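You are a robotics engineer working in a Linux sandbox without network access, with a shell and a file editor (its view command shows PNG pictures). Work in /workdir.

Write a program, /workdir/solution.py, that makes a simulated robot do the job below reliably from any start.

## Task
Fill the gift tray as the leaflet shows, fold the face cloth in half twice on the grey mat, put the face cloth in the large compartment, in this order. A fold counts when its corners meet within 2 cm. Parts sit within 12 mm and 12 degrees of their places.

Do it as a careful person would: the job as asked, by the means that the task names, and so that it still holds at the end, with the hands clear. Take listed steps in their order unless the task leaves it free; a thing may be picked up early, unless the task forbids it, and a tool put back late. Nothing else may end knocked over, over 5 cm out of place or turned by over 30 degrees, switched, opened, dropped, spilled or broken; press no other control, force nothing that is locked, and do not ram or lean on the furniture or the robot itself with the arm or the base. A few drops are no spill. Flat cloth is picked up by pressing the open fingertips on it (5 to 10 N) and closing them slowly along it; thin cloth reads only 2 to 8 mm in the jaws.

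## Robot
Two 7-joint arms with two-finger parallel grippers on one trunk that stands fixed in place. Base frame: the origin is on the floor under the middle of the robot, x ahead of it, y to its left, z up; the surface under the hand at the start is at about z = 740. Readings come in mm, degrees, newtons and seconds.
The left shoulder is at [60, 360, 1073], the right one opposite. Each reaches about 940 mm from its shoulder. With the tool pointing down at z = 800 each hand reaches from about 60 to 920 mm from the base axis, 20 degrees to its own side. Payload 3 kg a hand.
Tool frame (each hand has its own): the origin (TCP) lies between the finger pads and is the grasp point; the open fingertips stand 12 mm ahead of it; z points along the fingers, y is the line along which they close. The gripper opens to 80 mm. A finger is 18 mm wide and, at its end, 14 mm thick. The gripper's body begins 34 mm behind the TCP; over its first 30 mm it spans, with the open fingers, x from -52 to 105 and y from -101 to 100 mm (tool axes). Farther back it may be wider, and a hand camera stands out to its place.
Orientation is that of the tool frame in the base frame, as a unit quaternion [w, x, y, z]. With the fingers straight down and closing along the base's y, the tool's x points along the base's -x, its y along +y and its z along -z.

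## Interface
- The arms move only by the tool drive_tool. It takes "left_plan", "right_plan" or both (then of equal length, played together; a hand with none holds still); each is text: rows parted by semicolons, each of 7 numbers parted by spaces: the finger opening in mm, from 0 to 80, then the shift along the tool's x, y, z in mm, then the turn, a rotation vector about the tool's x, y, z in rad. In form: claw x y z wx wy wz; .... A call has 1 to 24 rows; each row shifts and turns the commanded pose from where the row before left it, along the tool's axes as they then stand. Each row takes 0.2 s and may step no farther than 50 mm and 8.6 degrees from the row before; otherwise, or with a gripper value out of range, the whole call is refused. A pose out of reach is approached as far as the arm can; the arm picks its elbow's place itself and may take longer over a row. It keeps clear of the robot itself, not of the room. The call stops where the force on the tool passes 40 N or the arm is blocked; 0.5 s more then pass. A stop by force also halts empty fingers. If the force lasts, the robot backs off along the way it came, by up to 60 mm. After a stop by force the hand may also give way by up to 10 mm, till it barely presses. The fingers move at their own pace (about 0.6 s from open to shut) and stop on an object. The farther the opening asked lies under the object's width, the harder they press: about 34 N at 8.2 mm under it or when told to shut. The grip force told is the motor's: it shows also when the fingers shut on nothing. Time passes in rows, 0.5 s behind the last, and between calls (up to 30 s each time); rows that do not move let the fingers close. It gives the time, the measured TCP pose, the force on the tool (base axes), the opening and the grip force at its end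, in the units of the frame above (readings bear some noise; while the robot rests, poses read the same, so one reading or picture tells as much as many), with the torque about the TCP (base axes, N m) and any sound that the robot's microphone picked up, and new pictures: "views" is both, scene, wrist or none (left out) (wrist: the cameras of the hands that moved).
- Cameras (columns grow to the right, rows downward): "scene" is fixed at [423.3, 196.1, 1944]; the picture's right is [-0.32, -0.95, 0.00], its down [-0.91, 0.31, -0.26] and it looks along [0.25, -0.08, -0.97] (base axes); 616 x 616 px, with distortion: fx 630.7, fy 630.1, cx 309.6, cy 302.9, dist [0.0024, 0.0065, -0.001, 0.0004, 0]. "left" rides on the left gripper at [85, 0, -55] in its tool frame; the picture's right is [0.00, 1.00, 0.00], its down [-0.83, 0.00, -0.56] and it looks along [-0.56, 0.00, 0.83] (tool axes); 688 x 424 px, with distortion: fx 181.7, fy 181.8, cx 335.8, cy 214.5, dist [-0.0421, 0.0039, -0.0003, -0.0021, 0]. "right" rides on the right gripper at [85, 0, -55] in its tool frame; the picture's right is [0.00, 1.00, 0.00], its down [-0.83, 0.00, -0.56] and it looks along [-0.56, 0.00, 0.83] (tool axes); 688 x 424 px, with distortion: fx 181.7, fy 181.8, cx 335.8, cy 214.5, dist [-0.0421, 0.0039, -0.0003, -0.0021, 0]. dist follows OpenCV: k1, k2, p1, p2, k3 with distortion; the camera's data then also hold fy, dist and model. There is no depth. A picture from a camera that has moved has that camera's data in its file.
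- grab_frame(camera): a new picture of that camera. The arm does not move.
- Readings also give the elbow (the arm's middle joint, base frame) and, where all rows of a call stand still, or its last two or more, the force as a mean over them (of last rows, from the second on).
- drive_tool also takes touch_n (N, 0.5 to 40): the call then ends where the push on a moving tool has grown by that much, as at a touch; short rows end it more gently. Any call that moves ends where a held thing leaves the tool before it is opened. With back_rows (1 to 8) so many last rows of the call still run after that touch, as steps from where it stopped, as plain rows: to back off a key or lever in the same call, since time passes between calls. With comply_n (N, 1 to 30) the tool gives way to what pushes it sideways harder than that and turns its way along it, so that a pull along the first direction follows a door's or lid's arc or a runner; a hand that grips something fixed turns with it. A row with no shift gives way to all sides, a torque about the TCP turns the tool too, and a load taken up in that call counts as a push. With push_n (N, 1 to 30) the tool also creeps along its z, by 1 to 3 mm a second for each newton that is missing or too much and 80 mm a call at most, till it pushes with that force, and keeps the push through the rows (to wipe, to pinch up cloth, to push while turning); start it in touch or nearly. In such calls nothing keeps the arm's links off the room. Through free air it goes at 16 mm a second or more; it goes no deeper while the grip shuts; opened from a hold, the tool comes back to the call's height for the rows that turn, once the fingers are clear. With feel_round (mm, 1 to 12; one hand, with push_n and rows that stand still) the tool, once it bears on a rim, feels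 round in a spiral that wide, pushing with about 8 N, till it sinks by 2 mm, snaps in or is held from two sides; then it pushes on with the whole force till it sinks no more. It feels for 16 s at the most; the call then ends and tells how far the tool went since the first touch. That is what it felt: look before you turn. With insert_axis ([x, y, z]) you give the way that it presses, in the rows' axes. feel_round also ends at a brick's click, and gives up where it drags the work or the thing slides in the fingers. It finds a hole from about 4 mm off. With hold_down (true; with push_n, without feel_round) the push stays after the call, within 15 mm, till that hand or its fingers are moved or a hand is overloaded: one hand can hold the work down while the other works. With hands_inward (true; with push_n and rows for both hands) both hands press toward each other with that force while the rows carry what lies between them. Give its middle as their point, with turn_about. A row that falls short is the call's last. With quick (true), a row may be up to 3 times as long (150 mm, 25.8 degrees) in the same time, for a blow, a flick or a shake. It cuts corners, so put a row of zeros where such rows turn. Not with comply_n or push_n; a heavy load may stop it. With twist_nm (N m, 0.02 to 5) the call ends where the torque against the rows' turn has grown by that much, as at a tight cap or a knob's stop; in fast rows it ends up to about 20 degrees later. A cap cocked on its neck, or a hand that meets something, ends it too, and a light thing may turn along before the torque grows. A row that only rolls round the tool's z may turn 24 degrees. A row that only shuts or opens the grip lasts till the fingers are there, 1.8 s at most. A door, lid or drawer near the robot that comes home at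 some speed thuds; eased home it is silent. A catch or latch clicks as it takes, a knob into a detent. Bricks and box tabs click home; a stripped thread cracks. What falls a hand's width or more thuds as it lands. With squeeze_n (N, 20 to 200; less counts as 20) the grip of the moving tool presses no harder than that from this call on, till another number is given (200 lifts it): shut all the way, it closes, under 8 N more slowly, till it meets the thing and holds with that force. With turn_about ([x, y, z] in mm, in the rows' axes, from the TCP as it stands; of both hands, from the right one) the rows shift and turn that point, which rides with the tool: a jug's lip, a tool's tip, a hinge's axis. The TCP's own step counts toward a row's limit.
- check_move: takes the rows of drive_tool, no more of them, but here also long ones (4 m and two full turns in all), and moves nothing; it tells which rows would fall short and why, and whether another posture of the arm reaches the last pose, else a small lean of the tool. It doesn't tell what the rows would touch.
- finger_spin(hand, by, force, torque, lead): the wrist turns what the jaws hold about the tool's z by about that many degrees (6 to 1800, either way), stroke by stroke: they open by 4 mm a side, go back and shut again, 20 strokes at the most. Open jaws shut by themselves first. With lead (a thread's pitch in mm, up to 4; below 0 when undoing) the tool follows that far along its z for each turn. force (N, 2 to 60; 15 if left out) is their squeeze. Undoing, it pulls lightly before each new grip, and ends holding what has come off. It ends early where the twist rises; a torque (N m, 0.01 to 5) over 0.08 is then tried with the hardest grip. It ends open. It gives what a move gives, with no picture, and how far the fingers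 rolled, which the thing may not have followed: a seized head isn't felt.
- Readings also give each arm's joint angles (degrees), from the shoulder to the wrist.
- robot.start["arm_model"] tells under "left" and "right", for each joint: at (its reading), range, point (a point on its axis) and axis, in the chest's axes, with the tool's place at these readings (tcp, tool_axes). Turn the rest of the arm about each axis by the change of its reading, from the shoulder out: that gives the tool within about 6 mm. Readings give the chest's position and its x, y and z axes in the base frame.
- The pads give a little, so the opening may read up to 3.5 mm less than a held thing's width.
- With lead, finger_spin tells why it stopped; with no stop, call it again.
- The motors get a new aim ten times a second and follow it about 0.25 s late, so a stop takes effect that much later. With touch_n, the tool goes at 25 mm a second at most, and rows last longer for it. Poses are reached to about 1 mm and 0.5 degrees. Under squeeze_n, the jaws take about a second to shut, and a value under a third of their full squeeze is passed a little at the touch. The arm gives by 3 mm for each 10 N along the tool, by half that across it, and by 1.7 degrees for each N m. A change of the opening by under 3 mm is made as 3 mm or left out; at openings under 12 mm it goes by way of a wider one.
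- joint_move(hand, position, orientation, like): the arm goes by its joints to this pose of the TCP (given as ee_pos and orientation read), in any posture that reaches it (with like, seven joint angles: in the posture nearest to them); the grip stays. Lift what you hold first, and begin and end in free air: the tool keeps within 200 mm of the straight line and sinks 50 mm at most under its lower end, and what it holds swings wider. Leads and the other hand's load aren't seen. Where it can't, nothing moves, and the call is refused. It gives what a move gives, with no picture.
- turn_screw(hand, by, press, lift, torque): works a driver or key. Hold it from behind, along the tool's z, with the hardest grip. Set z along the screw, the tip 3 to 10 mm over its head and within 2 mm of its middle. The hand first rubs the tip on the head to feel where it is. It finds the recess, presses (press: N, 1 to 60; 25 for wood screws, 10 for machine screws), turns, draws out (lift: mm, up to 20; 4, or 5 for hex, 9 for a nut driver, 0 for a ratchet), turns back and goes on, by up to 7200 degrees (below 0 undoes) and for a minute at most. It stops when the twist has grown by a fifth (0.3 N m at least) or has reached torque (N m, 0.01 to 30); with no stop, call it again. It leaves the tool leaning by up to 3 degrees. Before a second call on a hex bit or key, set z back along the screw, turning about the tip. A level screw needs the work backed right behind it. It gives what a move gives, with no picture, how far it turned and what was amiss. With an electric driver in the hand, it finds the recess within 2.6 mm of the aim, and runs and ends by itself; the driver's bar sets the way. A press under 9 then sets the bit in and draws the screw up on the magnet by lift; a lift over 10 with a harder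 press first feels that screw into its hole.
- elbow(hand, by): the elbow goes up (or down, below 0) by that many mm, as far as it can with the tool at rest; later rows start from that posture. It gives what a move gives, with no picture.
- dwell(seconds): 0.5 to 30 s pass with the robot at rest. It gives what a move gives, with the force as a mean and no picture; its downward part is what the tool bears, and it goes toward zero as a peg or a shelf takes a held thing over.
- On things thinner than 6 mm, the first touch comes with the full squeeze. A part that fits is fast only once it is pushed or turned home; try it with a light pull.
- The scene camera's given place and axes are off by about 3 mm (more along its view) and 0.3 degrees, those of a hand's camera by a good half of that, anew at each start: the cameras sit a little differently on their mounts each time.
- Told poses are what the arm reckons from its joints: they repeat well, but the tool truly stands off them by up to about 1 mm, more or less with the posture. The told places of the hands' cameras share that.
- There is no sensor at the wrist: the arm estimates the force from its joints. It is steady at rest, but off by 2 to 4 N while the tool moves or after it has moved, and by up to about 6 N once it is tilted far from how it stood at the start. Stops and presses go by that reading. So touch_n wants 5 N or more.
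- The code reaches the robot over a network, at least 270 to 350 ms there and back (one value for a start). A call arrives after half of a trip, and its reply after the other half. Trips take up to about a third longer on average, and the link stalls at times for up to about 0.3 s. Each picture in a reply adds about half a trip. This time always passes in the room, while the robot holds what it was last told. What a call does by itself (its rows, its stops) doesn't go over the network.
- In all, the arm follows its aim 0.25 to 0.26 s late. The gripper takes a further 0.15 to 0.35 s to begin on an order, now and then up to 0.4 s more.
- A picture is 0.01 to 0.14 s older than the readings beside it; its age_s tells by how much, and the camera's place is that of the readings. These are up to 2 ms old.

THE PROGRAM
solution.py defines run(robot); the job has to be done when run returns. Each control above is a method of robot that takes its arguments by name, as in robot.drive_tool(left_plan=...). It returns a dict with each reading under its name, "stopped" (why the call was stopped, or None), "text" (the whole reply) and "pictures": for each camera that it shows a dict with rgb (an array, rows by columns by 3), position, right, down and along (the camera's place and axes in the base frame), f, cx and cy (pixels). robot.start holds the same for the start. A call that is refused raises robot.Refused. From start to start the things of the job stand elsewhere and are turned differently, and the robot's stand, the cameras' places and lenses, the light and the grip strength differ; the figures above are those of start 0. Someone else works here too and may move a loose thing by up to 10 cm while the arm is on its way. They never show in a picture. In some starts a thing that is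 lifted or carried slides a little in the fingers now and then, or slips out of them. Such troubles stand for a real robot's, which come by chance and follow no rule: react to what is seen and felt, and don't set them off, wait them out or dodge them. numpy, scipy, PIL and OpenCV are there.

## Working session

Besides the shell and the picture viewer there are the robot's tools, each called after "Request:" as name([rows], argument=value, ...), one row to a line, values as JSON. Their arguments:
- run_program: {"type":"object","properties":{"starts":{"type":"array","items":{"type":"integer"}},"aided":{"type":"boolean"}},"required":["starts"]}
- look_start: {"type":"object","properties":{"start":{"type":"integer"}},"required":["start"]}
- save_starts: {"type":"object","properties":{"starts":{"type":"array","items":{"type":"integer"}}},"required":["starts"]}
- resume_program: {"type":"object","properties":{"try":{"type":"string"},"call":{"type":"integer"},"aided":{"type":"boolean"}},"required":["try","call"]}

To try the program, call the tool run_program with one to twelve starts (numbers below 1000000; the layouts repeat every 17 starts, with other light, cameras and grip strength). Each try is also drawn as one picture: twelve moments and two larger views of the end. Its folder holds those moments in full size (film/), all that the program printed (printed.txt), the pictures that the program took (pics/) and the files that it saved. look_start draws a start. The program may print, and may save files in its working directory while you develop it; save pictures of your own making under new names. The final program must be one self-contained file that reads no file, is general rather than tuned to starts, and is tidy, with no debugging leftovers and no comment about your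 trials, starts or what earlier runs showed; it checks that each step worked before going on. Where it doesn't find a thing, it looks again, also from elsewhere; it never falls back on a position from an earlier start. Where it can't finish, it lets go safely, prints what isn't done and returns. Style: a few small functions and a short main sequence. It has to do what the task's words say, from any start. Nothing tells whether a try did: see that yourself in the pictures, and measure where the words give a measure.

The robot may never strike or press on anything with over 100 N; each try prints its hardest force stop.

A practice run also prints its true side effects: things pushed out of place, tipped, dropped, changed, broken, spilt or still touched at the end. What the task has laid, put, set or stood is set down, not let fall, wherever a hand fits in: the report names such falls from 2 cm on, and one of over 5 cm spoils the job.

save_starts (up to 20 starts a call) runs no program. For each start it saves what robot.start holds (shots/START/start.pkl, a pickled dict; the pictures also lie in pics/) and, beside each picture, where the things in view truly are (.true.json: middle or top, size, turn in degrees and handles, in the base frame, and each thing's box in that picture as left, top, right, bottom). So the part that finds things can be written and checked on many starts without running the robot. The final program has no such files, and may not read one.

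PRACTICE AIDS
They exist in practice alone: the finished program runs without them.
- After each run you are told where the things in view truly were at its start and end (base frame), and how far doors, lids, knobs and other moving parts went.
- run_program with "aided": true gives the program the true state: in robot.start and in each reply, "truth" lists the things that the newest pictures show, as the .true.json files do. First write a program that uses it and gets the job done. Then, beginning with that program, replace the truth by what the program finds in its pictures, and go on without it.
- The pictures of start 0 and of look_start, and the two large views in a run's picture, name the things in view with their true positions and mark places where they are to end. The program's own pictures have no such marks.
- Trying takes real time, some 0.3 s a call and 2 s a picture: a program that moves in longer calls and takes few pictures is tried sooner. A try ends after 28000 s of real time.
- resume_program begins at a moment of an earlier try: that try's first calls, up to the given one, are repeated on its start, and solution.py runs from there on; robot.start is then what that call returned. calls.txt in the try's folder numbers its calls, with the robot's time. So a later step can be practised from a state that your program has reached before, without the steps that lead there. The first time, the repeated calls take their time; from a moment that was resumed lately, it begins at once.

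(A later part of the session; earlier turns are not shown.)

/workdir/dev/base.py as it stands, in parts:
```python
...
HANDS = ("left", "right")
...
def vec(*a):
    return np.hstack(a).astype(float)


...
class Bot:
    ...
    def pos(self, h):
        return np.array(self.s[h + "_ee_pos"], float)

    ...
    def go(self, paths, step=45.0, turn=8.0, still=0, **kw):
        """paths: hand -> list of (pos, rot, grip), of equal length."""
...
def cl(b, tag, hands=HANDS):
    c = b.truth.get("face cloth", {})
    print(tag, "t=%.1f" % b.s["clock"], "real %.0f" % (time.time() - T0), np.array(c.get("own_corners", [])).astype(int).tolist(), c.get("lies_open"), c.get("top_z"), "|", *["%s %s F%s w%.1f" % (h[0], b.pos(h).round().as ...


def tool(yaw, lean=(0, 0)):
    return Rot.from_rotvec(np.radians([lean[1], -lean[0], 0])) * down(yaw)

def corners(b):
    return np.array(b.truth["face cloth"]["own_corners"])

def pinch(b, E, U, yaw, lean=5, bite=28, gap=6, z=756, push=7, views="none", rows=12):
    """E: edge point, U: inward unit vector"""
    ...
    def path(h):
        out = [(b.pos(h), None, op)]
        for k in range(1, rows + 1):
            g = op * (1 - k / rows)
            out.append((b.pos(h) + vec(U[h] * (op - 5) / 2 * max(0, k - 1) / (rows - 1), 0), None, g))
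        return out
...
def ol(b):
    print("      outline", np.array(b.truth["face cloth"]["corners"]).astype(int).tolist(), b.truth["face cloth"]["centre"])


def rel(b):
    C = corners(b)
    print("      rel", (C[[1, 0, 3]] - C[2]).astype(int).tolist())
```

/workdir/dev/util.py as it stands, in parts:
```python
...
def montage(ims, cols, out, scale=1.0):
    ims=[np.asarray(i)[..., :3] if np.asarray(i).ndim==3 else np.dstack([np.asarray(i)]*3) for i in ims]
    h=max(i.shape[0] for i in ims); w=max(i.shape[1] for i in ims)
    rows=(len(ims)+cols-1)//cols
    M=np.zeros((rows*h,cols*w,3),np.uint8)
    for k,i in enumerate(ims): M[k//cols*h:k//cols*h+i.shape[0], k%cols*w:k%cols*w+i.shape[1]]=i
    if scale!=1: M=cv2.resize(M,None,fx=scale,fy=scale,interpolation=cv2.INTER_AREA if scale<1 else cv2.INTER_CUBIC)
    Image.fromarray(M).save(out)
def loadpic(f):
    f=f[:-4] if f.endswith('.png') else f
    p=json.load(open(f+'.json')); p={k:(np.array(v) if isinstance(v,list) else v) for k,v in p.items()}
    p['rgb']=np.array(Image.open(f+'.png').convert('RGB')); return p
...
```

Request:
resume_program(try="012_start12", call=28, aided=true)

```text
start 12: the program ran to its end; ended at 125 s after 5 calls; force stops 0; side effects: none; picture: runs/014_start12/film.png
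truly, at the start (base frame, mm): soap dish middle [659.0, 259.0, 752.0], turned 106.0 degrees; gift soap middle [486.0, 356.0, 752.0], turned -130.0 degrees; lip balm stick middle [572.0, 267.0, 770.0], turned -71.0 degrees; face cloth middle [694.0, -43.0, 762.0], its own corners [[699.0, 24.0, 748.0], [638.0, -45.0, 745.0], [725.0, -183.0, 745.0], [754.0, 28.0, 746.0]], 35% lying open; grey mat top [655.0, -10.0, 742.0], turned -90.0 degrees; large compartment top [578.0, -325.0, 746.0], turned -90.0 degrees; side wall middle [577.0, 432.0, 768.0], turned -90.0 degrees; side wall middle [622.0, 432.0, 768.0], turned -90.0 degrees; gift tray middle [625.0, -325.0, 754.0], turned -90.0 degrees; long divider middle [667.0, 432.0, 768.0], turned -90.0 degrees; long divider middle [712.0, 432.0, 768.0], turned -90.0 degrees; board holder middle [645.0, 432.0, 749.0], turned -90.0 degrees
truly, at the end (base frame, mm): soap dish middle [659.0, 259.0, 752.0], turned 106.0 degrees; lip balm stick middle [572.0, 267.0, 770.0], turned -71.0 degrees; face cloth middle [573.0, -332.0, 767.0], its own corners [[515.0, -397.0, 781.0], [516.0, -392.0, 768.0], [511.0, -391.0, 749.0], [503.0, -385.0, 782.0]], 22% lying open; grey mat top [655.0, -10.0, 742.0], turned -90.0 degrees; large compartment top [578.0, -325.0, 746.0], turned -90.0 degrees; gift tray middle [625.0, -325.0, 754.0], turned -90.0 degrees; side wall middle [577.0, 432.0, 768.0], turned -90.0 degrees; side wall middle [622.0, 432.0, 768.0], turned -90.0 degrees; long divider middle [667.0, 432.0, 768.0], turned -90.0 degrees; brown mailer left inner wall middle [580.0, -554.0, 741.0], turned to -0.0 degrees (shut 90.0, open 0.0); board holder middle [645.0, 432.0, 749.0], turned -90.0 degrees; long divider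 middle [712.0, 432.0, 768.0], turned -90.0 degrees; brown mailer left wall top middle [580.0, -585.0, 741.0], turned to -0.0 degrees (shut 90.0, open 0.0); brown mailer left outer wall middle [580.0, -617.0, 741.0], turned to -0.0 degrees (shut 90.0, open 0.0); brown mailer left back ear middle [659.0, -628.0, 741.0], turned to 0.0 degrees (shut 90.0, open 0.0); brown mailer left front ear middle [500.0, -628.0, 741.0], turned to -0.0 degrees (shut 90.0, open 0.0)
truly, parts that move: brown mailer left inner wall turns from 90 (shut) to 0 (open) degrees: -0 at the start, -0 to -0 on the way, -0 at the end; brown mailer left wall top turns from 90 (shut) to 0 (open) degrees: -0 at the start, -0 to -0 on the way, -0 at the end; brown mailer left outer wall turns from 90 (shut) to 0 (open) degrees: -0 at the start, -0 to -0 on the way, -0 at the end; brown mailer left back ear turns from 90 (shut) to 0 (open) degrees: 0 at the start, 0 to 0 on the way, 0 at the end; brown mailer left lid wing turns from 90 (shut) to 0 (open) degrees: 0 at the start, 0 to 0 on the way, 0 at the end; brown mailer left front ear turns from 90 (shut) to 0 (open) degrees: -0 at the start, -0 to -0 on the way, -0 at the end
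      rel [[10, -2, 6], [7, -3, 11], [-2, 8, 20]]
near t=108.3 real 12 [[499, -146, 756], [501, -146, 750], [491, -144, 745], [485, -132, 763]] 0.27 784.0 | r [ 516 -122  761] F[-4 -3 15] w80.0
closed t=114.0 real 46 [[503, -143, 777], [503, -142, 764], [493, -146, 745], [493, -132, 770]] 0.2 791.0 | r [ 518 -119  761] F[-1 -1  6] w13.3
      rel [[10, 4, 19], [10, 3, 32], [0, 14, 25]]
hang t=117.3 real 69 [[546, -366, 864], [546, -366, 851], [537, -370, 833], [536, -355, 858]] 0.17 878.0 | r [ 561 -342  848] F[1 0 1] w13.1
      rel [[9, 4, 18], [9, 4, 31], [-1, 15, 25]]
      outline [[648, -256, 774], [531, -292, 781], [537, -370, 833], [631, -369, 820]] [592.0, -311.0, 818.0]
in t=119.6 real 84 [[518, -395, 784], [518, -394, 771], [509, -395, 749], [508, -383, 778]] 0.19 798.0 | r [ 533 -371  768] F[3 2 6] w13.0
      rel [[9, 1, 22], [9, 0, 35], [-1, 12, 29]]
free t=124.6 real 107 [[515, -397, 781], [516, -392, 768], [511, -391, 749], [503, -385, 782]] 0.22 795.0 | r [ 598 -326  847] F[0 0 0] w80.0
      rel [[5, -1, 19], [4, -6, 32], [-8, 6, 33]]
      outline [[510, -291, 764], [503, -385, 782], [625, -393, 767], [640, -270, 757]] [573.0, -332.0, 767.0]
```

```bash
cd /workdir; python3 -c "
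import sys; sys.path.insert(0,'dev')
from util import *
fs=sorted(glob.glob('runs/014_start12/pics/0[1-9]*.png'))
ims=[loadpic(f)['rgb'][0:370,136:586] if 'scene' not in f else loadpic(f)['rgb'][200:570,136:586] for f in fs[-6:]]
montage(ims,3,'/tmp/a.png',.8)
"
```

```text
(no output)
```

View /tmp/a.png

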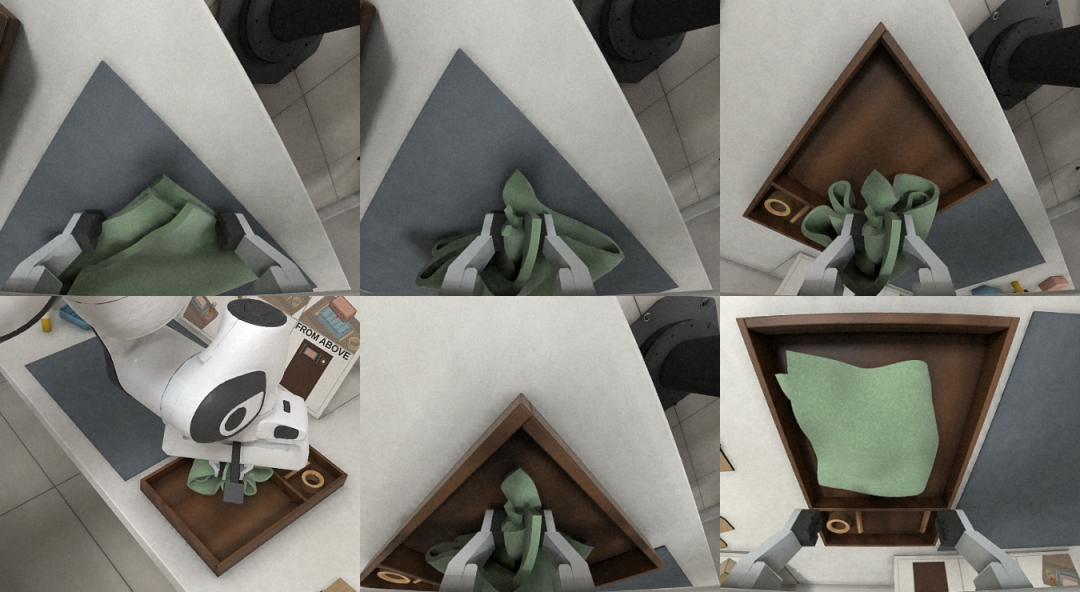

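```bash
cd /workdir; cat > dev/e13.py <<'EOF'
def run(robot):
    b = Bot(robot)
    b.grip = {h: 80 for h in HANDS}
    comp = vec(578, -325)
    h = "right"
    C = corners(b); rel(b)
    lean = 20
    pinch(b, {h: vec(C[:, 0].mean() + 52, C[:, 1].min())}, {h: vec(0, 1)}, {h: 0}, lean=lean, bite=42, gap=14, z=765, views="wrist", push=5)
    rel(b)
    p = b.pos(h)
    x = comp[0] - 12
    b.go({h: [(p + vec(0, -10, 25), tool(0, (0, 20))), (vec(x, comp[1] + 135, 806),), (vec(x, comp[1] + 60, 802),)]}, step=25, views="wrist")
    cl(b, "over", [h]); rel(b)
    b.go({h: [(vec(x, comp[1] - 15, 790),), (vec(x, comp[1] - 42, 779), tool(0, (0, 15)))]}, step=20, views="wrist")
    cl(b, "in", [h]); rel(b)
    b.go({h: [(b.pos(h) + vec(0, 8, 4), None, 50), (b.pos(h) + vec(0, 0, 50),), (vec(comp[0] + 20, comp[1], 850), tool(0), 80)]}, views="wrist")
    cl(b, "free", [h]); rel(b); ol(b)
EOF
cat dev/base.py dev/e13.py > solution.py; cat > dev/last.py <<'EOF'
import sys; sys.path.insert(0,'/workdir/dev')
from util import *
run=sorted(glob.glob('/workdir/runs/*'))[-1]; n=int(sys.argv[1])
fs=sorted(glob.glob(run+'/pics/*t.png'))
montage([loadpic(f)['rgb'][0:370,136:586] for f in fs[-n:]],min(n,5),'/tmp/a.png',.8)
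EOF
```

```text
(no output)
```

Request:
resume_program(try="012_start12", call=28, aided=true)

```text
start 12: the program ran to its end; ended at 122 s after 5 calls; force stops 0; side effects: none; picture: runs/015_start12/film.png
truly, at the start (base frame, mm): soap dish middle [659.0, 259.0, 752.0], turned 106.0 degrees; gift soap middle [486.0, 356.0, 752.0], turned -130.0 degrees; lip balm stick middle [572.0, 267.0, 770.0], turned -71.0 degrees; face cloth middle [694.0, -43.0, 762.0], its own corners [[699.0, 24.0, 748.0], [638.0, -45.0, 745.0], [725.0, -183.0, 745.0], [754.0, 28.0, 746.0]], 35% lying open; grey mat top [655.0, -10.0, 742.0], turned -90.0 degrees; large compartment top [578.0, -325.0, 746.0], turned -90.0 degrees; side wall middle [577.0, 432.0, 768.0], turned -90.0 degrees; side wall middle [622.0, 432.0, 768.0], turned -90.0 degrees; gift tray middle [625.0, -325.0, 754.0], turned -90.0 degrees; long divider middle [667.0, 432.0, 768.0], turned -90.0 degrees; long divider middle [712.0, 432.0, 768.0], turned -90.0 degrees; board holder middle [645.0, 432.0, 749.0], turned -90.0 degrees
truly, at the end (base frame, mm): soap dish middle [659.0, 259.0, 752.0], turned 106.0 degrees; lip balm stick middle [572.0, 267.0, 770.0], turned -71.0 degrees; face cloth middle [572.0, -312.0, 760.0], its own corners [[522.0, -405.0, 754.0], [527.0, -406.0, 749.0], [484.0, -245.0, 773.0], [505.0, -379.0, 761.0]], 35% lying open; grey mat top [655.0, -10.0, 742.0], turned -90.0 degrees; large compartment top [578.0, -325.0, 746.0], turned -90.0 degrees; gift tray middle [625.0, -325.0, 754.0], turned -90.0 degrees; side wall middle [577.0, 432.0, 768.0], turned -90.0 degrees; side wall middle [622.0, 432.0, 768.0], turned -90.0 degrees; long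 divider middle [667.0, 432.0, 768.0], turned -90.0 degrees; brown mailer left inner wall middle [580.0, -554.0, 741.0], turned to -0.0 degrees (shut 90.0, open 0.0); board holder middle [645.0, 432.0, 749.0], turned -90.0 degrees; long divider middle [712.0, 432.0, 768.0], turned -90.0 degrees; brown mailer left wall top middle [580.0, -585.0, 741.0], turned to -0.0 degrees (shut 90.0, open 0.0); brown mailer left outer wall middle [580.0, -617.0, 741.0], turned to -0.0 degrees (shut 90.0, open 0.0); brown mailer left back ear middle [659.0, -628.0, 741.0], turned to 0.0 degrees (shut 90.0, open 0.0); brown mailer left front ear middle [500.0, -628.0, 741.0], turned to -0.0 degrees (shut 90.0, open 0.0)
truly, parts that move: brown mailer left inner wall turns from 90 (shut) to 0 (open) degrees: -0 at the start, -0 to -0 on the way, -0 at the end; brown mailer left wall top turns from 90 (shut) to 0 (open) degrees: -0 at the start, -0 to -0 on the way, -0 at the end; brown mailer left outer wall turns from 90 (shut) to 0 (open) degrees: -0 at the start, -0 to -0 on the way, -0 at the end; brown mailer left back ear turns from 90 (shut) to 0 (open) degrees: 0 at the start, 0 to 0 on the way, 0 at the end; brown mailer left front ear turns from 90 (shut) to 0 (open) degrees: -0 at the start, -0 to -0 on the way, -0 at the end
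      rel [[10, -2, 6], [7, -3, 11], [-2, 8, 20]]
near t=109.5 real 11 [[498, -147, 756], [501, -146, 751], [491, -144, 745], [489, -136, 765]] 0.26 787.0 | r [ 547 -133  767] F[ 1 -1  5] w56.0
closed t=113.7 real 32 [[503, -131, 785], [518, -135, 770], [504, -136, 763], [494, -121, 784]] 0.23 793.0 | r [ 547 -108  770] F[ 1 -1  6] w8.6
      rel [[14, 1, 7], [-1, 5, 22], [-10, 15, 21]]
over t=117.5 real 54 [[520, -285, 819], [542, -292, 789], [477, -151, 745], [509, -267, 819]] 0.31 821.0 | r [ 565 -264  801] F[ 0 -1  2] w8.6
      rel [[65, -141, 44], [43, -134, 74], [32, -116, 74]]
in t=119.7 real 69 [[521, -385, 797], [544, -394, 764], [484, -244, 773], [510, -368, 794]] 0.32 798.0 | r [ 566 -366  778] F[ 0 -2  2] w8.6
      rel [[60, -150, -9], [37, -141, 24], [26, -124, 21]]
free t=121.7 real 80 [[522, -405, 754], [527, -406, 749], [484, -245, 773], [505, -379, 761]] 0.35 784.0 | r [ 598 -326  851] F[ 0 -2  2] w80.0
      rel [[43, -161, -24], [38, -160, -19], [21, -134, -12]]
      outline [[646, -265, 758], [484, -245, 773], [522, -405, 754], [634, -396, 762]] [572.0, -312.0, 760.0]
```

```bash
cd /workdir; python3 dev/last.py 4
```

```text
(no output)
```

View /tmp/a.png

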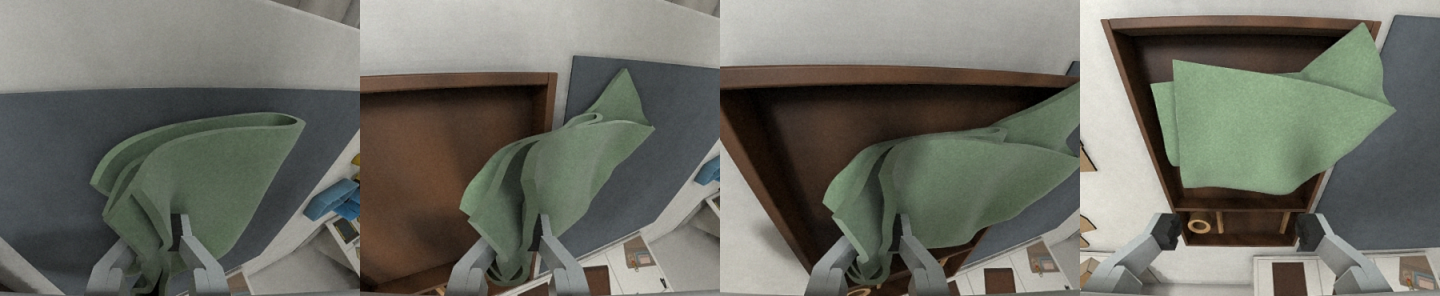

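```bash
cd /workdir; sed -i 's/lean = 20/lean = 11/; s/bite=42, gap=14, z=765, views="wrist", push=5/bite=60, gap=10, z=761, views="wrist", push=9, rows=14/; s/comp\[1\] - 15, 790/comp[1] - 5, 790/; s/comp\[1\] - 42, 779/comp[1] - 25, 778/; s/vec(0, 8, 4), None, 50/vec(0, 0, 4), None, 70/' dev/e13.py; cat dev/base.py dev/e13.py > solution.py
```

```text
(no output)
```

Request:
resume_program(try="012_start12", call=28, aided=true)

```text
start 12: the program ran to its end; ended at 122 s after 5 calls; force stops 0; side effects: none; picture: runs/016_start12/film.png
truly, at the start (base frame, mm): soap dish middle [659.0, 259.0, 752.0], turned 106.0 degrees; gift soap middle [486.0, 356.0, 752.0], turned -130.0 degrees; lip balm stick middle [572.0, 267.0, 770.0], turned -71.0 degrees; face cloth middle [694.0, -43.0, 762.0], its own corners [[699.0, 24.0, 748.0], [638.0, -45.0, 745.0], [725.0, -183.0, 745.0], [754.0, 28.0, 746.0]], 35% lying open; grey mat top [655.0, -10.0, 742.0], turned -90.0 degrees; large compartment top [578.0, -325.0, 746.0], turned -90.0 degrees; side wall middle [577.0, 432.0, 768.0], turned -90.0 degrees; side wall middle [622.0, 432.0, 768.0], turned -90.0 degrees; gift tray middle [625.0, -325.0, 754.0], turned -90.0 degrees; long divider middle [667.0, 432.0, 768.0], turned -90.0 degrees; long divider middle [712.0, 432.0, 768.0], turned -90.0 degrees; board holder middle [645.0, 432.0, 749.0], turned -90.0 degrees
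truly, at the end (base frame, mm): soap dish middle [659.0, 259.0, 752.0], turned 106.0 degrees; lip balm stick middle [572.0, 267.0, 770.0], turned -71.0 degrees; face cloth middle [573.0, -330.0, 760.0], its own corners [[525.0, -407.0, 759.0], [526.0, -406.0, 750.0], [512.0, -393.0, 749.0], [514.0, -398.0, 768.0]], 26% lying open; grey mat top [655.0, -10.0, 742.0], turned -90.0 degrees; large compartment top [578.0, -325.0, 746.0], turned -90.0 degrees; gift tray middle [625.0, -325.0, 754.0], turned -90.0 degrees; side wall middle [577.0, 432.0, 768.0], turned -90.0 degrees; side wall middle [622.0, 432.0, 768.0], turned -90.0 degrees; long divider middle [667.0, 432.0, 768.0], turned -90.0 degrees; brown mailer left inner wall middle [580.0, -554.0, 741.0], turned to -0.0 degrees (shut 90.0, open 0.0); board holder middle [645.0, 432.0, 749.0], turned -90.0 degrees; long divider middle [712.0, 432.0, 768.0], turned -90.0 degrees; brown mailer left wall top middle [580.0, -585.0, 741.0], turned to -0.0 degrees (shut 90.0, open 0.0); brown mailer left outer wall middle [580.0, -617.0, 741.0], turned to -0.0 degrees (shut 90.0, open 0.0); brown mailer left back ear middle [659.0, -628.0, 741.0], turned to 0.0 degrees (shut 90.0, open 0.0); brown mailer left front ear middle [500.0, -628.0, 741.0], turned to -0.0 degrees (shut 90.0, open 0.0)
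truly, parts that move: brown mailer left inner wall turns from 90 (shut) to 0 (open) degrees: -0 at the start, -0 to -0 on the way, -0 at the end; brown mailer left wall top turns from 90 (shut) to 0 (open) degrees: -0 at the start, -0 to -0 on the way, -0 at the end; brown mailer left outer wall turns from 90 (shut) to 0 (open) degrees: -0 at the start, -0 to -0 on the way, -0 at the end; brown mailer left back ear turns from 90 (shut) to 0 (open) degrees: 0 at the start, 0 to 0 on the way, 0 at the end; brown mailer left front ear turns from 90 (shut) to 0 (open) degrees: -0 at the start, -0 to -0 on the way, -0 at the end
      rel [[10, -2, 6], [7, -3, 11], [-2, 8, 20]]
near t=109.5 real 12 [[498, -147, 756], [501, -146, 751], [491, -144, 745], [490, -136, 765]] 0.26 786.0 | r [ 546 -122  763] F[ 1 -2  4] w70.0
closed t=114.1 real 40 [[506, -121, 780], [520, -121, 761], [514, -125, 756], [505, -87, 809]] 0.21 809.0 | r [549 -92 767] F[ 3 -7  7] w11.8
      rel [[6, 4, 5], [-8, 4, 24], [-9, 38, 53]]
over t=117.8 real 64 [[519, -290, 811], [531, -286, 787], [527, -288, 779], [515, -262, 838]] 0.21 838.0 | r [ 564 -261  799] F[1 0 3] w11.4
      rel [[4, 2, 8], [-8, -2, 32], [-12, 26, 59]]
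in t=120.2 real 80 [[522, -379, 790], [535, -378, 771], [524, -376, 759], [516, -352, 816]] 0.22 816.0 | r [ 566 -350  778] F[0 1 2] w11.4
      rel [[11, -2, 12], [-2, -3, 31], [-8, 24, 57]]
free t=122.2 real 92 [[525, -407, 759], [526, -406, 750], [512, -393, 749], [514, -398, 768]] 0.26 790.0 | r [ 599 -326  850] F[-1 -2  2] w80.0
      rel [[14, -13, 1], [13, -14, 10], [2, -5, 19]]
      outline [[628, -255, 759], [498, -270, 764], [514, -398, 768], [642, -384, 776]] [573.0, -330.0, 760.0]
```

```bash
cd /workdir; python3 dev/last.py 4
```

```text
(no output)
```

View /tmp/a.png

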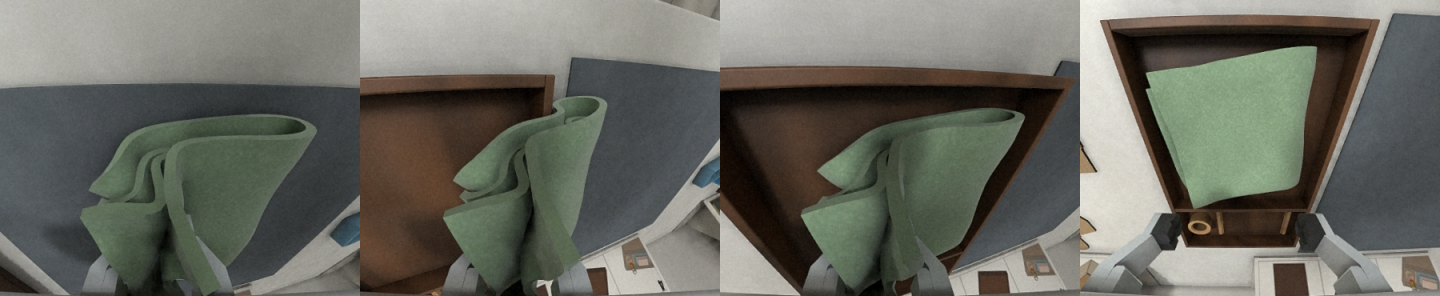

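```bash
cd /workdir && ls && ls dev runs && cat dev/base.py && cat dev/util.py && nproc && free -g
```

```text
dev
pics
runs
shots
solution.py
start0
dev:
base.py
e1.py
e10.py
e11.py
e12.py
e13.py
e2.py
e3.py
e4.py
e5.py
e6.py
e7.py
e8.py
e9.py
last.py
mont.py
tops.py
util.py

runs:
002_start0
003_start12
004_start12
005_start12
006_start12
007_start12
008_start12
009_start12
010_start12
011_start12
012_start12
013_start12
014_start12
015_start12
016_start12
import time, pickle, json
import cv2
import numpy as np
from scipy.spatial.transform import Rotation as Rot

HANDS = ("left", "right")
DOWN = Rot.from_matrix(np.diag([-1.0, 1.0, -1.0]))


def vec(*a):
    return np.hstack(a).astype(float)


def down(yaw=0.0, lean=0.0, roll=0.0):
    """Fingers down, turned by yaw; lean > 0 points them away from the camera's side."""
    return Rot.from_euler("ZYX", [yaw, -lean, roll], degrees=True) * DOWN


class Bot:
    def __init__(self, robot):
        self.r = robot
        self.s = robot.start
        self.truth = {}
        self.note(robot.start)
        self.grip = {h: (80.0 if self.s[h + "_grip_width"] > 78 else (0.0 if self.s[h+"_finger_force"] > 5 else self.s[h + "_grip_width"])) for h in HANDS}
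        self.n = 0

    def note(self, s):
        if "left_ee_pos" in s:
            self.s = s
        t = s.get("truth")
        if t:
            for x in (t["things"] if isinstance(t, dict) and "things" in t else t):
                self.truth[x["name"]] = x

    def pos(self, h):
        return np.array(self.s[h + "_ee_pos"], float)

    def rot(self, h):
        return Rot.from_quat(self.s[h + "_orientation"], scalar_first=True)

    def width(self, h):
        return self.s[h + "_grip_width"]

    def force(self, h):
        return np.array(self.s[h + "_contact_force"])

    def go(self, paths, step=45.0, turn=8.0, still=0, **kw):
        """paths: hand -> list of (pos, rot, grip), of equal length."""
        now = {h: (self.pos(h), self.rot(h), self.grip[h]) for h in paths}
        rows = {h: [] for h in paths}
        for i in range(len(next(iter(paths.values())))):
            to = {}
            for h in paths:
                w = tuple(paths[h][i]) + (None,) * (3 - len(paths[h][i]))
                to[h] = tuple(a if b is None else b for a, b in zip(now[h], w))
            n = max(max(np.linalg.norm(to[h][0] - now[h][0]) / step,
                        np.degrees((now[h][1].inv() * to[h][1]).magnitude()) / turn) for h in paths)
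            n = max(1, int(np.ceil(n)))
            for h in paths:
                p, r, g = now[h]
                d = (np.asarray(to[h][0], float) - p) / n
                w = (r.inv() * to[h][1]).as_rotvec() / n
                for k in range(n):
                    local = (r * Rot.from_rotvec(w * k)).inv().apply(d)
                    gk = g + (to[h][2] - g) * (k + 1) / n
                    rows[h].append("%.1f %.2f %.2f %.2f %.5f %.5f %.5f" % (gk, *local, *w))
                now[h] = (np.asarray(to[h][0], float), to[h][1], to[h][2])
        for h in paths:
            self.grip[h] = now[h][2]
            rows[h] += ["%.1f 0 0 0 0 0 0" % now[h][2]] * still
        for k in range(0, len(rows[h]), 24):
            self.note(self.r.drive_tool(**{h + "_plan": ";".join(rows[h][k:k + 24]) for h in paths}, **kw))
            if self.s["stopped"]:
                print("   stopped:", self.s["stopped"])
                break
        return self.s["stopped"]

    def move(self, h, p=None, r=None, g=None, **kw):
        return self.go({h: [(None if p is None else np.asarray(p, float), r, g)]}, **kw)

    def look(self, cam, name=None):
        s = self.r.grab_frame(camera=cam)
        self.note(s)
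        pic = s["pictures"][cam]
        if name:
            pickle.dump(dict(pic=pic, truth=dict(self.truth), state={k: v for k, v in self.s.items() if k not in ("pictures", "truth")}), open(name + ".pkl", "wb"))
        return pic

    def tell(self, tag, hands=HANDS):
        for h in hands:
            print(tag, "t=%.1f" % self.s["clock"], h, self.pos(h), "F", self.force(h), "w", self.width(h), "gf", self.s[h + "_finger_force"], "q", self.s[h + "_joint angles"])


T0 = time.time()
SIDE = {"left": 1, "right": -1}
def cl(b, tag, hands=HANDS):
    c = b.truth.get("face cloth", {})
    print(tag, "t=%.1f" % b.s["clock"], "real %.0f" % (time.time() - T0), np.array(c.get("own_corners", [])).astype(int).tolist(), c.get("lies_open"), c.get("top_z"), "|", *["%s %s F%s w%.1f" % (h[0], b.pos(h).round().astype(int), b.force(h).round().astype(int), b.width(h)) for h in hands])


def tool(yaw, lean=(0, 0)):
    return Rot.from_rotvec(np.radians([lean[1], -lean[0], 0])) * down(yaw)

def corners(b):
    return np.array(b.truth["face cloth"]["own_corners"])

def pinch(b, E, U, yaw, lean=5, bite=28, gap=6, z=756, push=7, views="none", rows=12):
    """E: edge point, U: inward unit vector"""
    op = bite + gap
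    P = {h: E[h] + U[h] * (bite - op / 2) for h in E}
    b.go({h: [(vec(P[h], z + 40), tool(yaw[h], U[h] * lean), op), (vec(P[h], z + 10),), (vec(P[h], z + 3),), (vec(P[h], z),)] for h in E})
    cl(b, "near", E)
    def path(h):
        out = [(b.pos(h), None, op)]
        for k in range(1, rows + 1):
            g = op * (1 - k / rows)
            out.append((b.pos(h) + vec(U[h] * (op - 5) / 2 * max(0, k - 1) / (rows - 1), 0), None, g))
        return out
    b.go({h: path(h) for h in E}, push_n=push, still=2, views=views)
    cl(b, "closed", E)

def arc(b, h, Q, z1, H, R=None):
    P = b.pos(h); R0 = b.rot(h)
    w = (R0.inv() * (R0 if R is None else R)).as_rotvec()
    return [(vec(P[:2] + (Q - P[:2]) * (1 - np.cos(a)) / 2, P[2] + (z1 - P[2]) * a / np.pi + H * np.sin(a)), R0 * Rot.from_rotvec(w * a / np.pi)) for a in np.linspace(0, np.pi, 13)[1:]]


def low_arc(b, h, Q, z1, H, R):
    P = b.pos(h); R0 = b.rot(h)
    w = (R0.inv() * R).as_rotvec()
    return [(vec(P[:2] + (Q - P[:2]) * f, P[2] + (z1 - P[2]) * min(1, 2 * f) + H * u), R0 * Rot.from_rotvec(w * min(1, f * 1.3))) for f, u in
            ((.02, .25), (.1, .55), (.22, .85), (.36, 1), (.5, .95), (.62, .65), (.74, .35), (.84, .12), (.92, .02), (.97, 0), (1, 0))]


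def sarc(P, R0, Q, z1, H, R, p=2.0, n=16):
    w = (R0.inv() * R).as_rotvec()
    out = []
    for a in np.linspace(0, np.pi, n + 1)[1:]:
        c, s = np.cos(a), np.sin(a)
        q = p if c < 0 else 1.6
        k = (abs(c) ** q + abs(s) ** q) ** (-1 / q)
        out.append((vec(P[:2] + (Q - P[:2]) * (1 - c * k) / 2, P[2] + (z1 - P[2]) * a / np.pi + H * s * k), R0 * Rot.from_rotvec(w * a / np.pi)))
    return out

def ol(b):
    print("      outline", np.array(b.truth["face cloth"]["corners"]).astype(int).tolist(), b.truth["face cloth"]["centre"])


def rel(b):
    C = corners(b)
    print("      rel", (C[[1, 0, 3]] - C[2]).astype(int).tolist())

import pickle, glob, sys, json
import numpy as np, cv2
from PIL import Image
def load(f): return pickle.load(open(f,'rb'))
def montage(ims, cols, out, scale=1.0):
    ims=[np.asarray(i)[..., :3] if np.asarray(i).ndim==3 else np.dstack([np.asarray(i)]*3) for i in ims]
    h=max(i.shape[0] for i in ims); w=max(i.shape[1] for i in ims)
    rows=(len(ims)+cols-1)//cols
    M=np.zeros((rows*h,cols*w,3),np.uint8)
    for k,i in enumerate(ims): M[k//cols*h:k//cols*h+i.shape[0], k%cols*w:k%cols*w+i.shape[1]]=i
    if scale!=1: M=cv2.resize(M,None,fx=scale,fy=scale,interpolation=cv2.INTER_AREA if scale<1 else cv2.INTER_CUBIC)
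    Image.fromarray(M).save(out)
def loadpic(f):
    f=f[:-4] if f.endswith('.png') else f
    p=json.load(open(f+'.json')); p={k:(np.array(v) if isinstance(v,list) else v) for k,v in p.items()}
    p['rgb']=np.array(Image.open(f+'.png').convert('RGB')); return p
def project(pic, pts):
    d=np.asarray(pts,float)-pic['position']
    z=d@pic['along']; zz=np.maximum(z,1e-3)
    x=d@pic['right']/zz; y=d@pic['down']/zz
    k1,k2,p1,p2,k3=pic['dist']; r=x*x+y*y
    g=1+r*(k1+r*(k2+r*k3))
    u=pic['f']*(x*g+2*p1*x*y+p2*(r+2*x*x))+pic['cx']; v=pic['fy']*(y*g+p1*(r+2*y*y)+2*p2*x*y)+pic['cy']
    bad=(z<1)|(r>12)
    return np.stack([np.where(bad,-1e4,u),np.where(bad,-1e4,v)],-1)
def top(pic, c, half, z, mm=1.0, grid=50):
    n=int(2*half/mm)
    xs=c[0]+half-mm*np.arange(n); ys=c[1]+half-mm*np.arange(n)
    X,Y=np.meshgrid(xs,ys,indexing='ij')
    uv=project(pic,np.stack([X,Y,np.full_like(X,z)],-1)).astype(np.float32)
    im=cv2.remap(pic['rgb'],uv[...,0],uv[...,1],cv2.INTER_CUBIC)
    if grid:
        for x in np.arange(np.ceil((c[0]-half)/grid)*grid,c[0]+half,grid):
            for y in np.arange(np.ceil((c[1]-half)/grid)*grid,c[1]+half,grid):
                cv2.drawMarker(im,(int(round((c[1]+half-y)/mm)),int(round((c[0]+half-x)/mm))),(255,255,0),cv2.MARKER_CROSS,4,1)
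    return im
2
               total        used        free      shared  buff/cache   available
Mem:               3           0           3           0           0           3
Swap:              0           0           0
```

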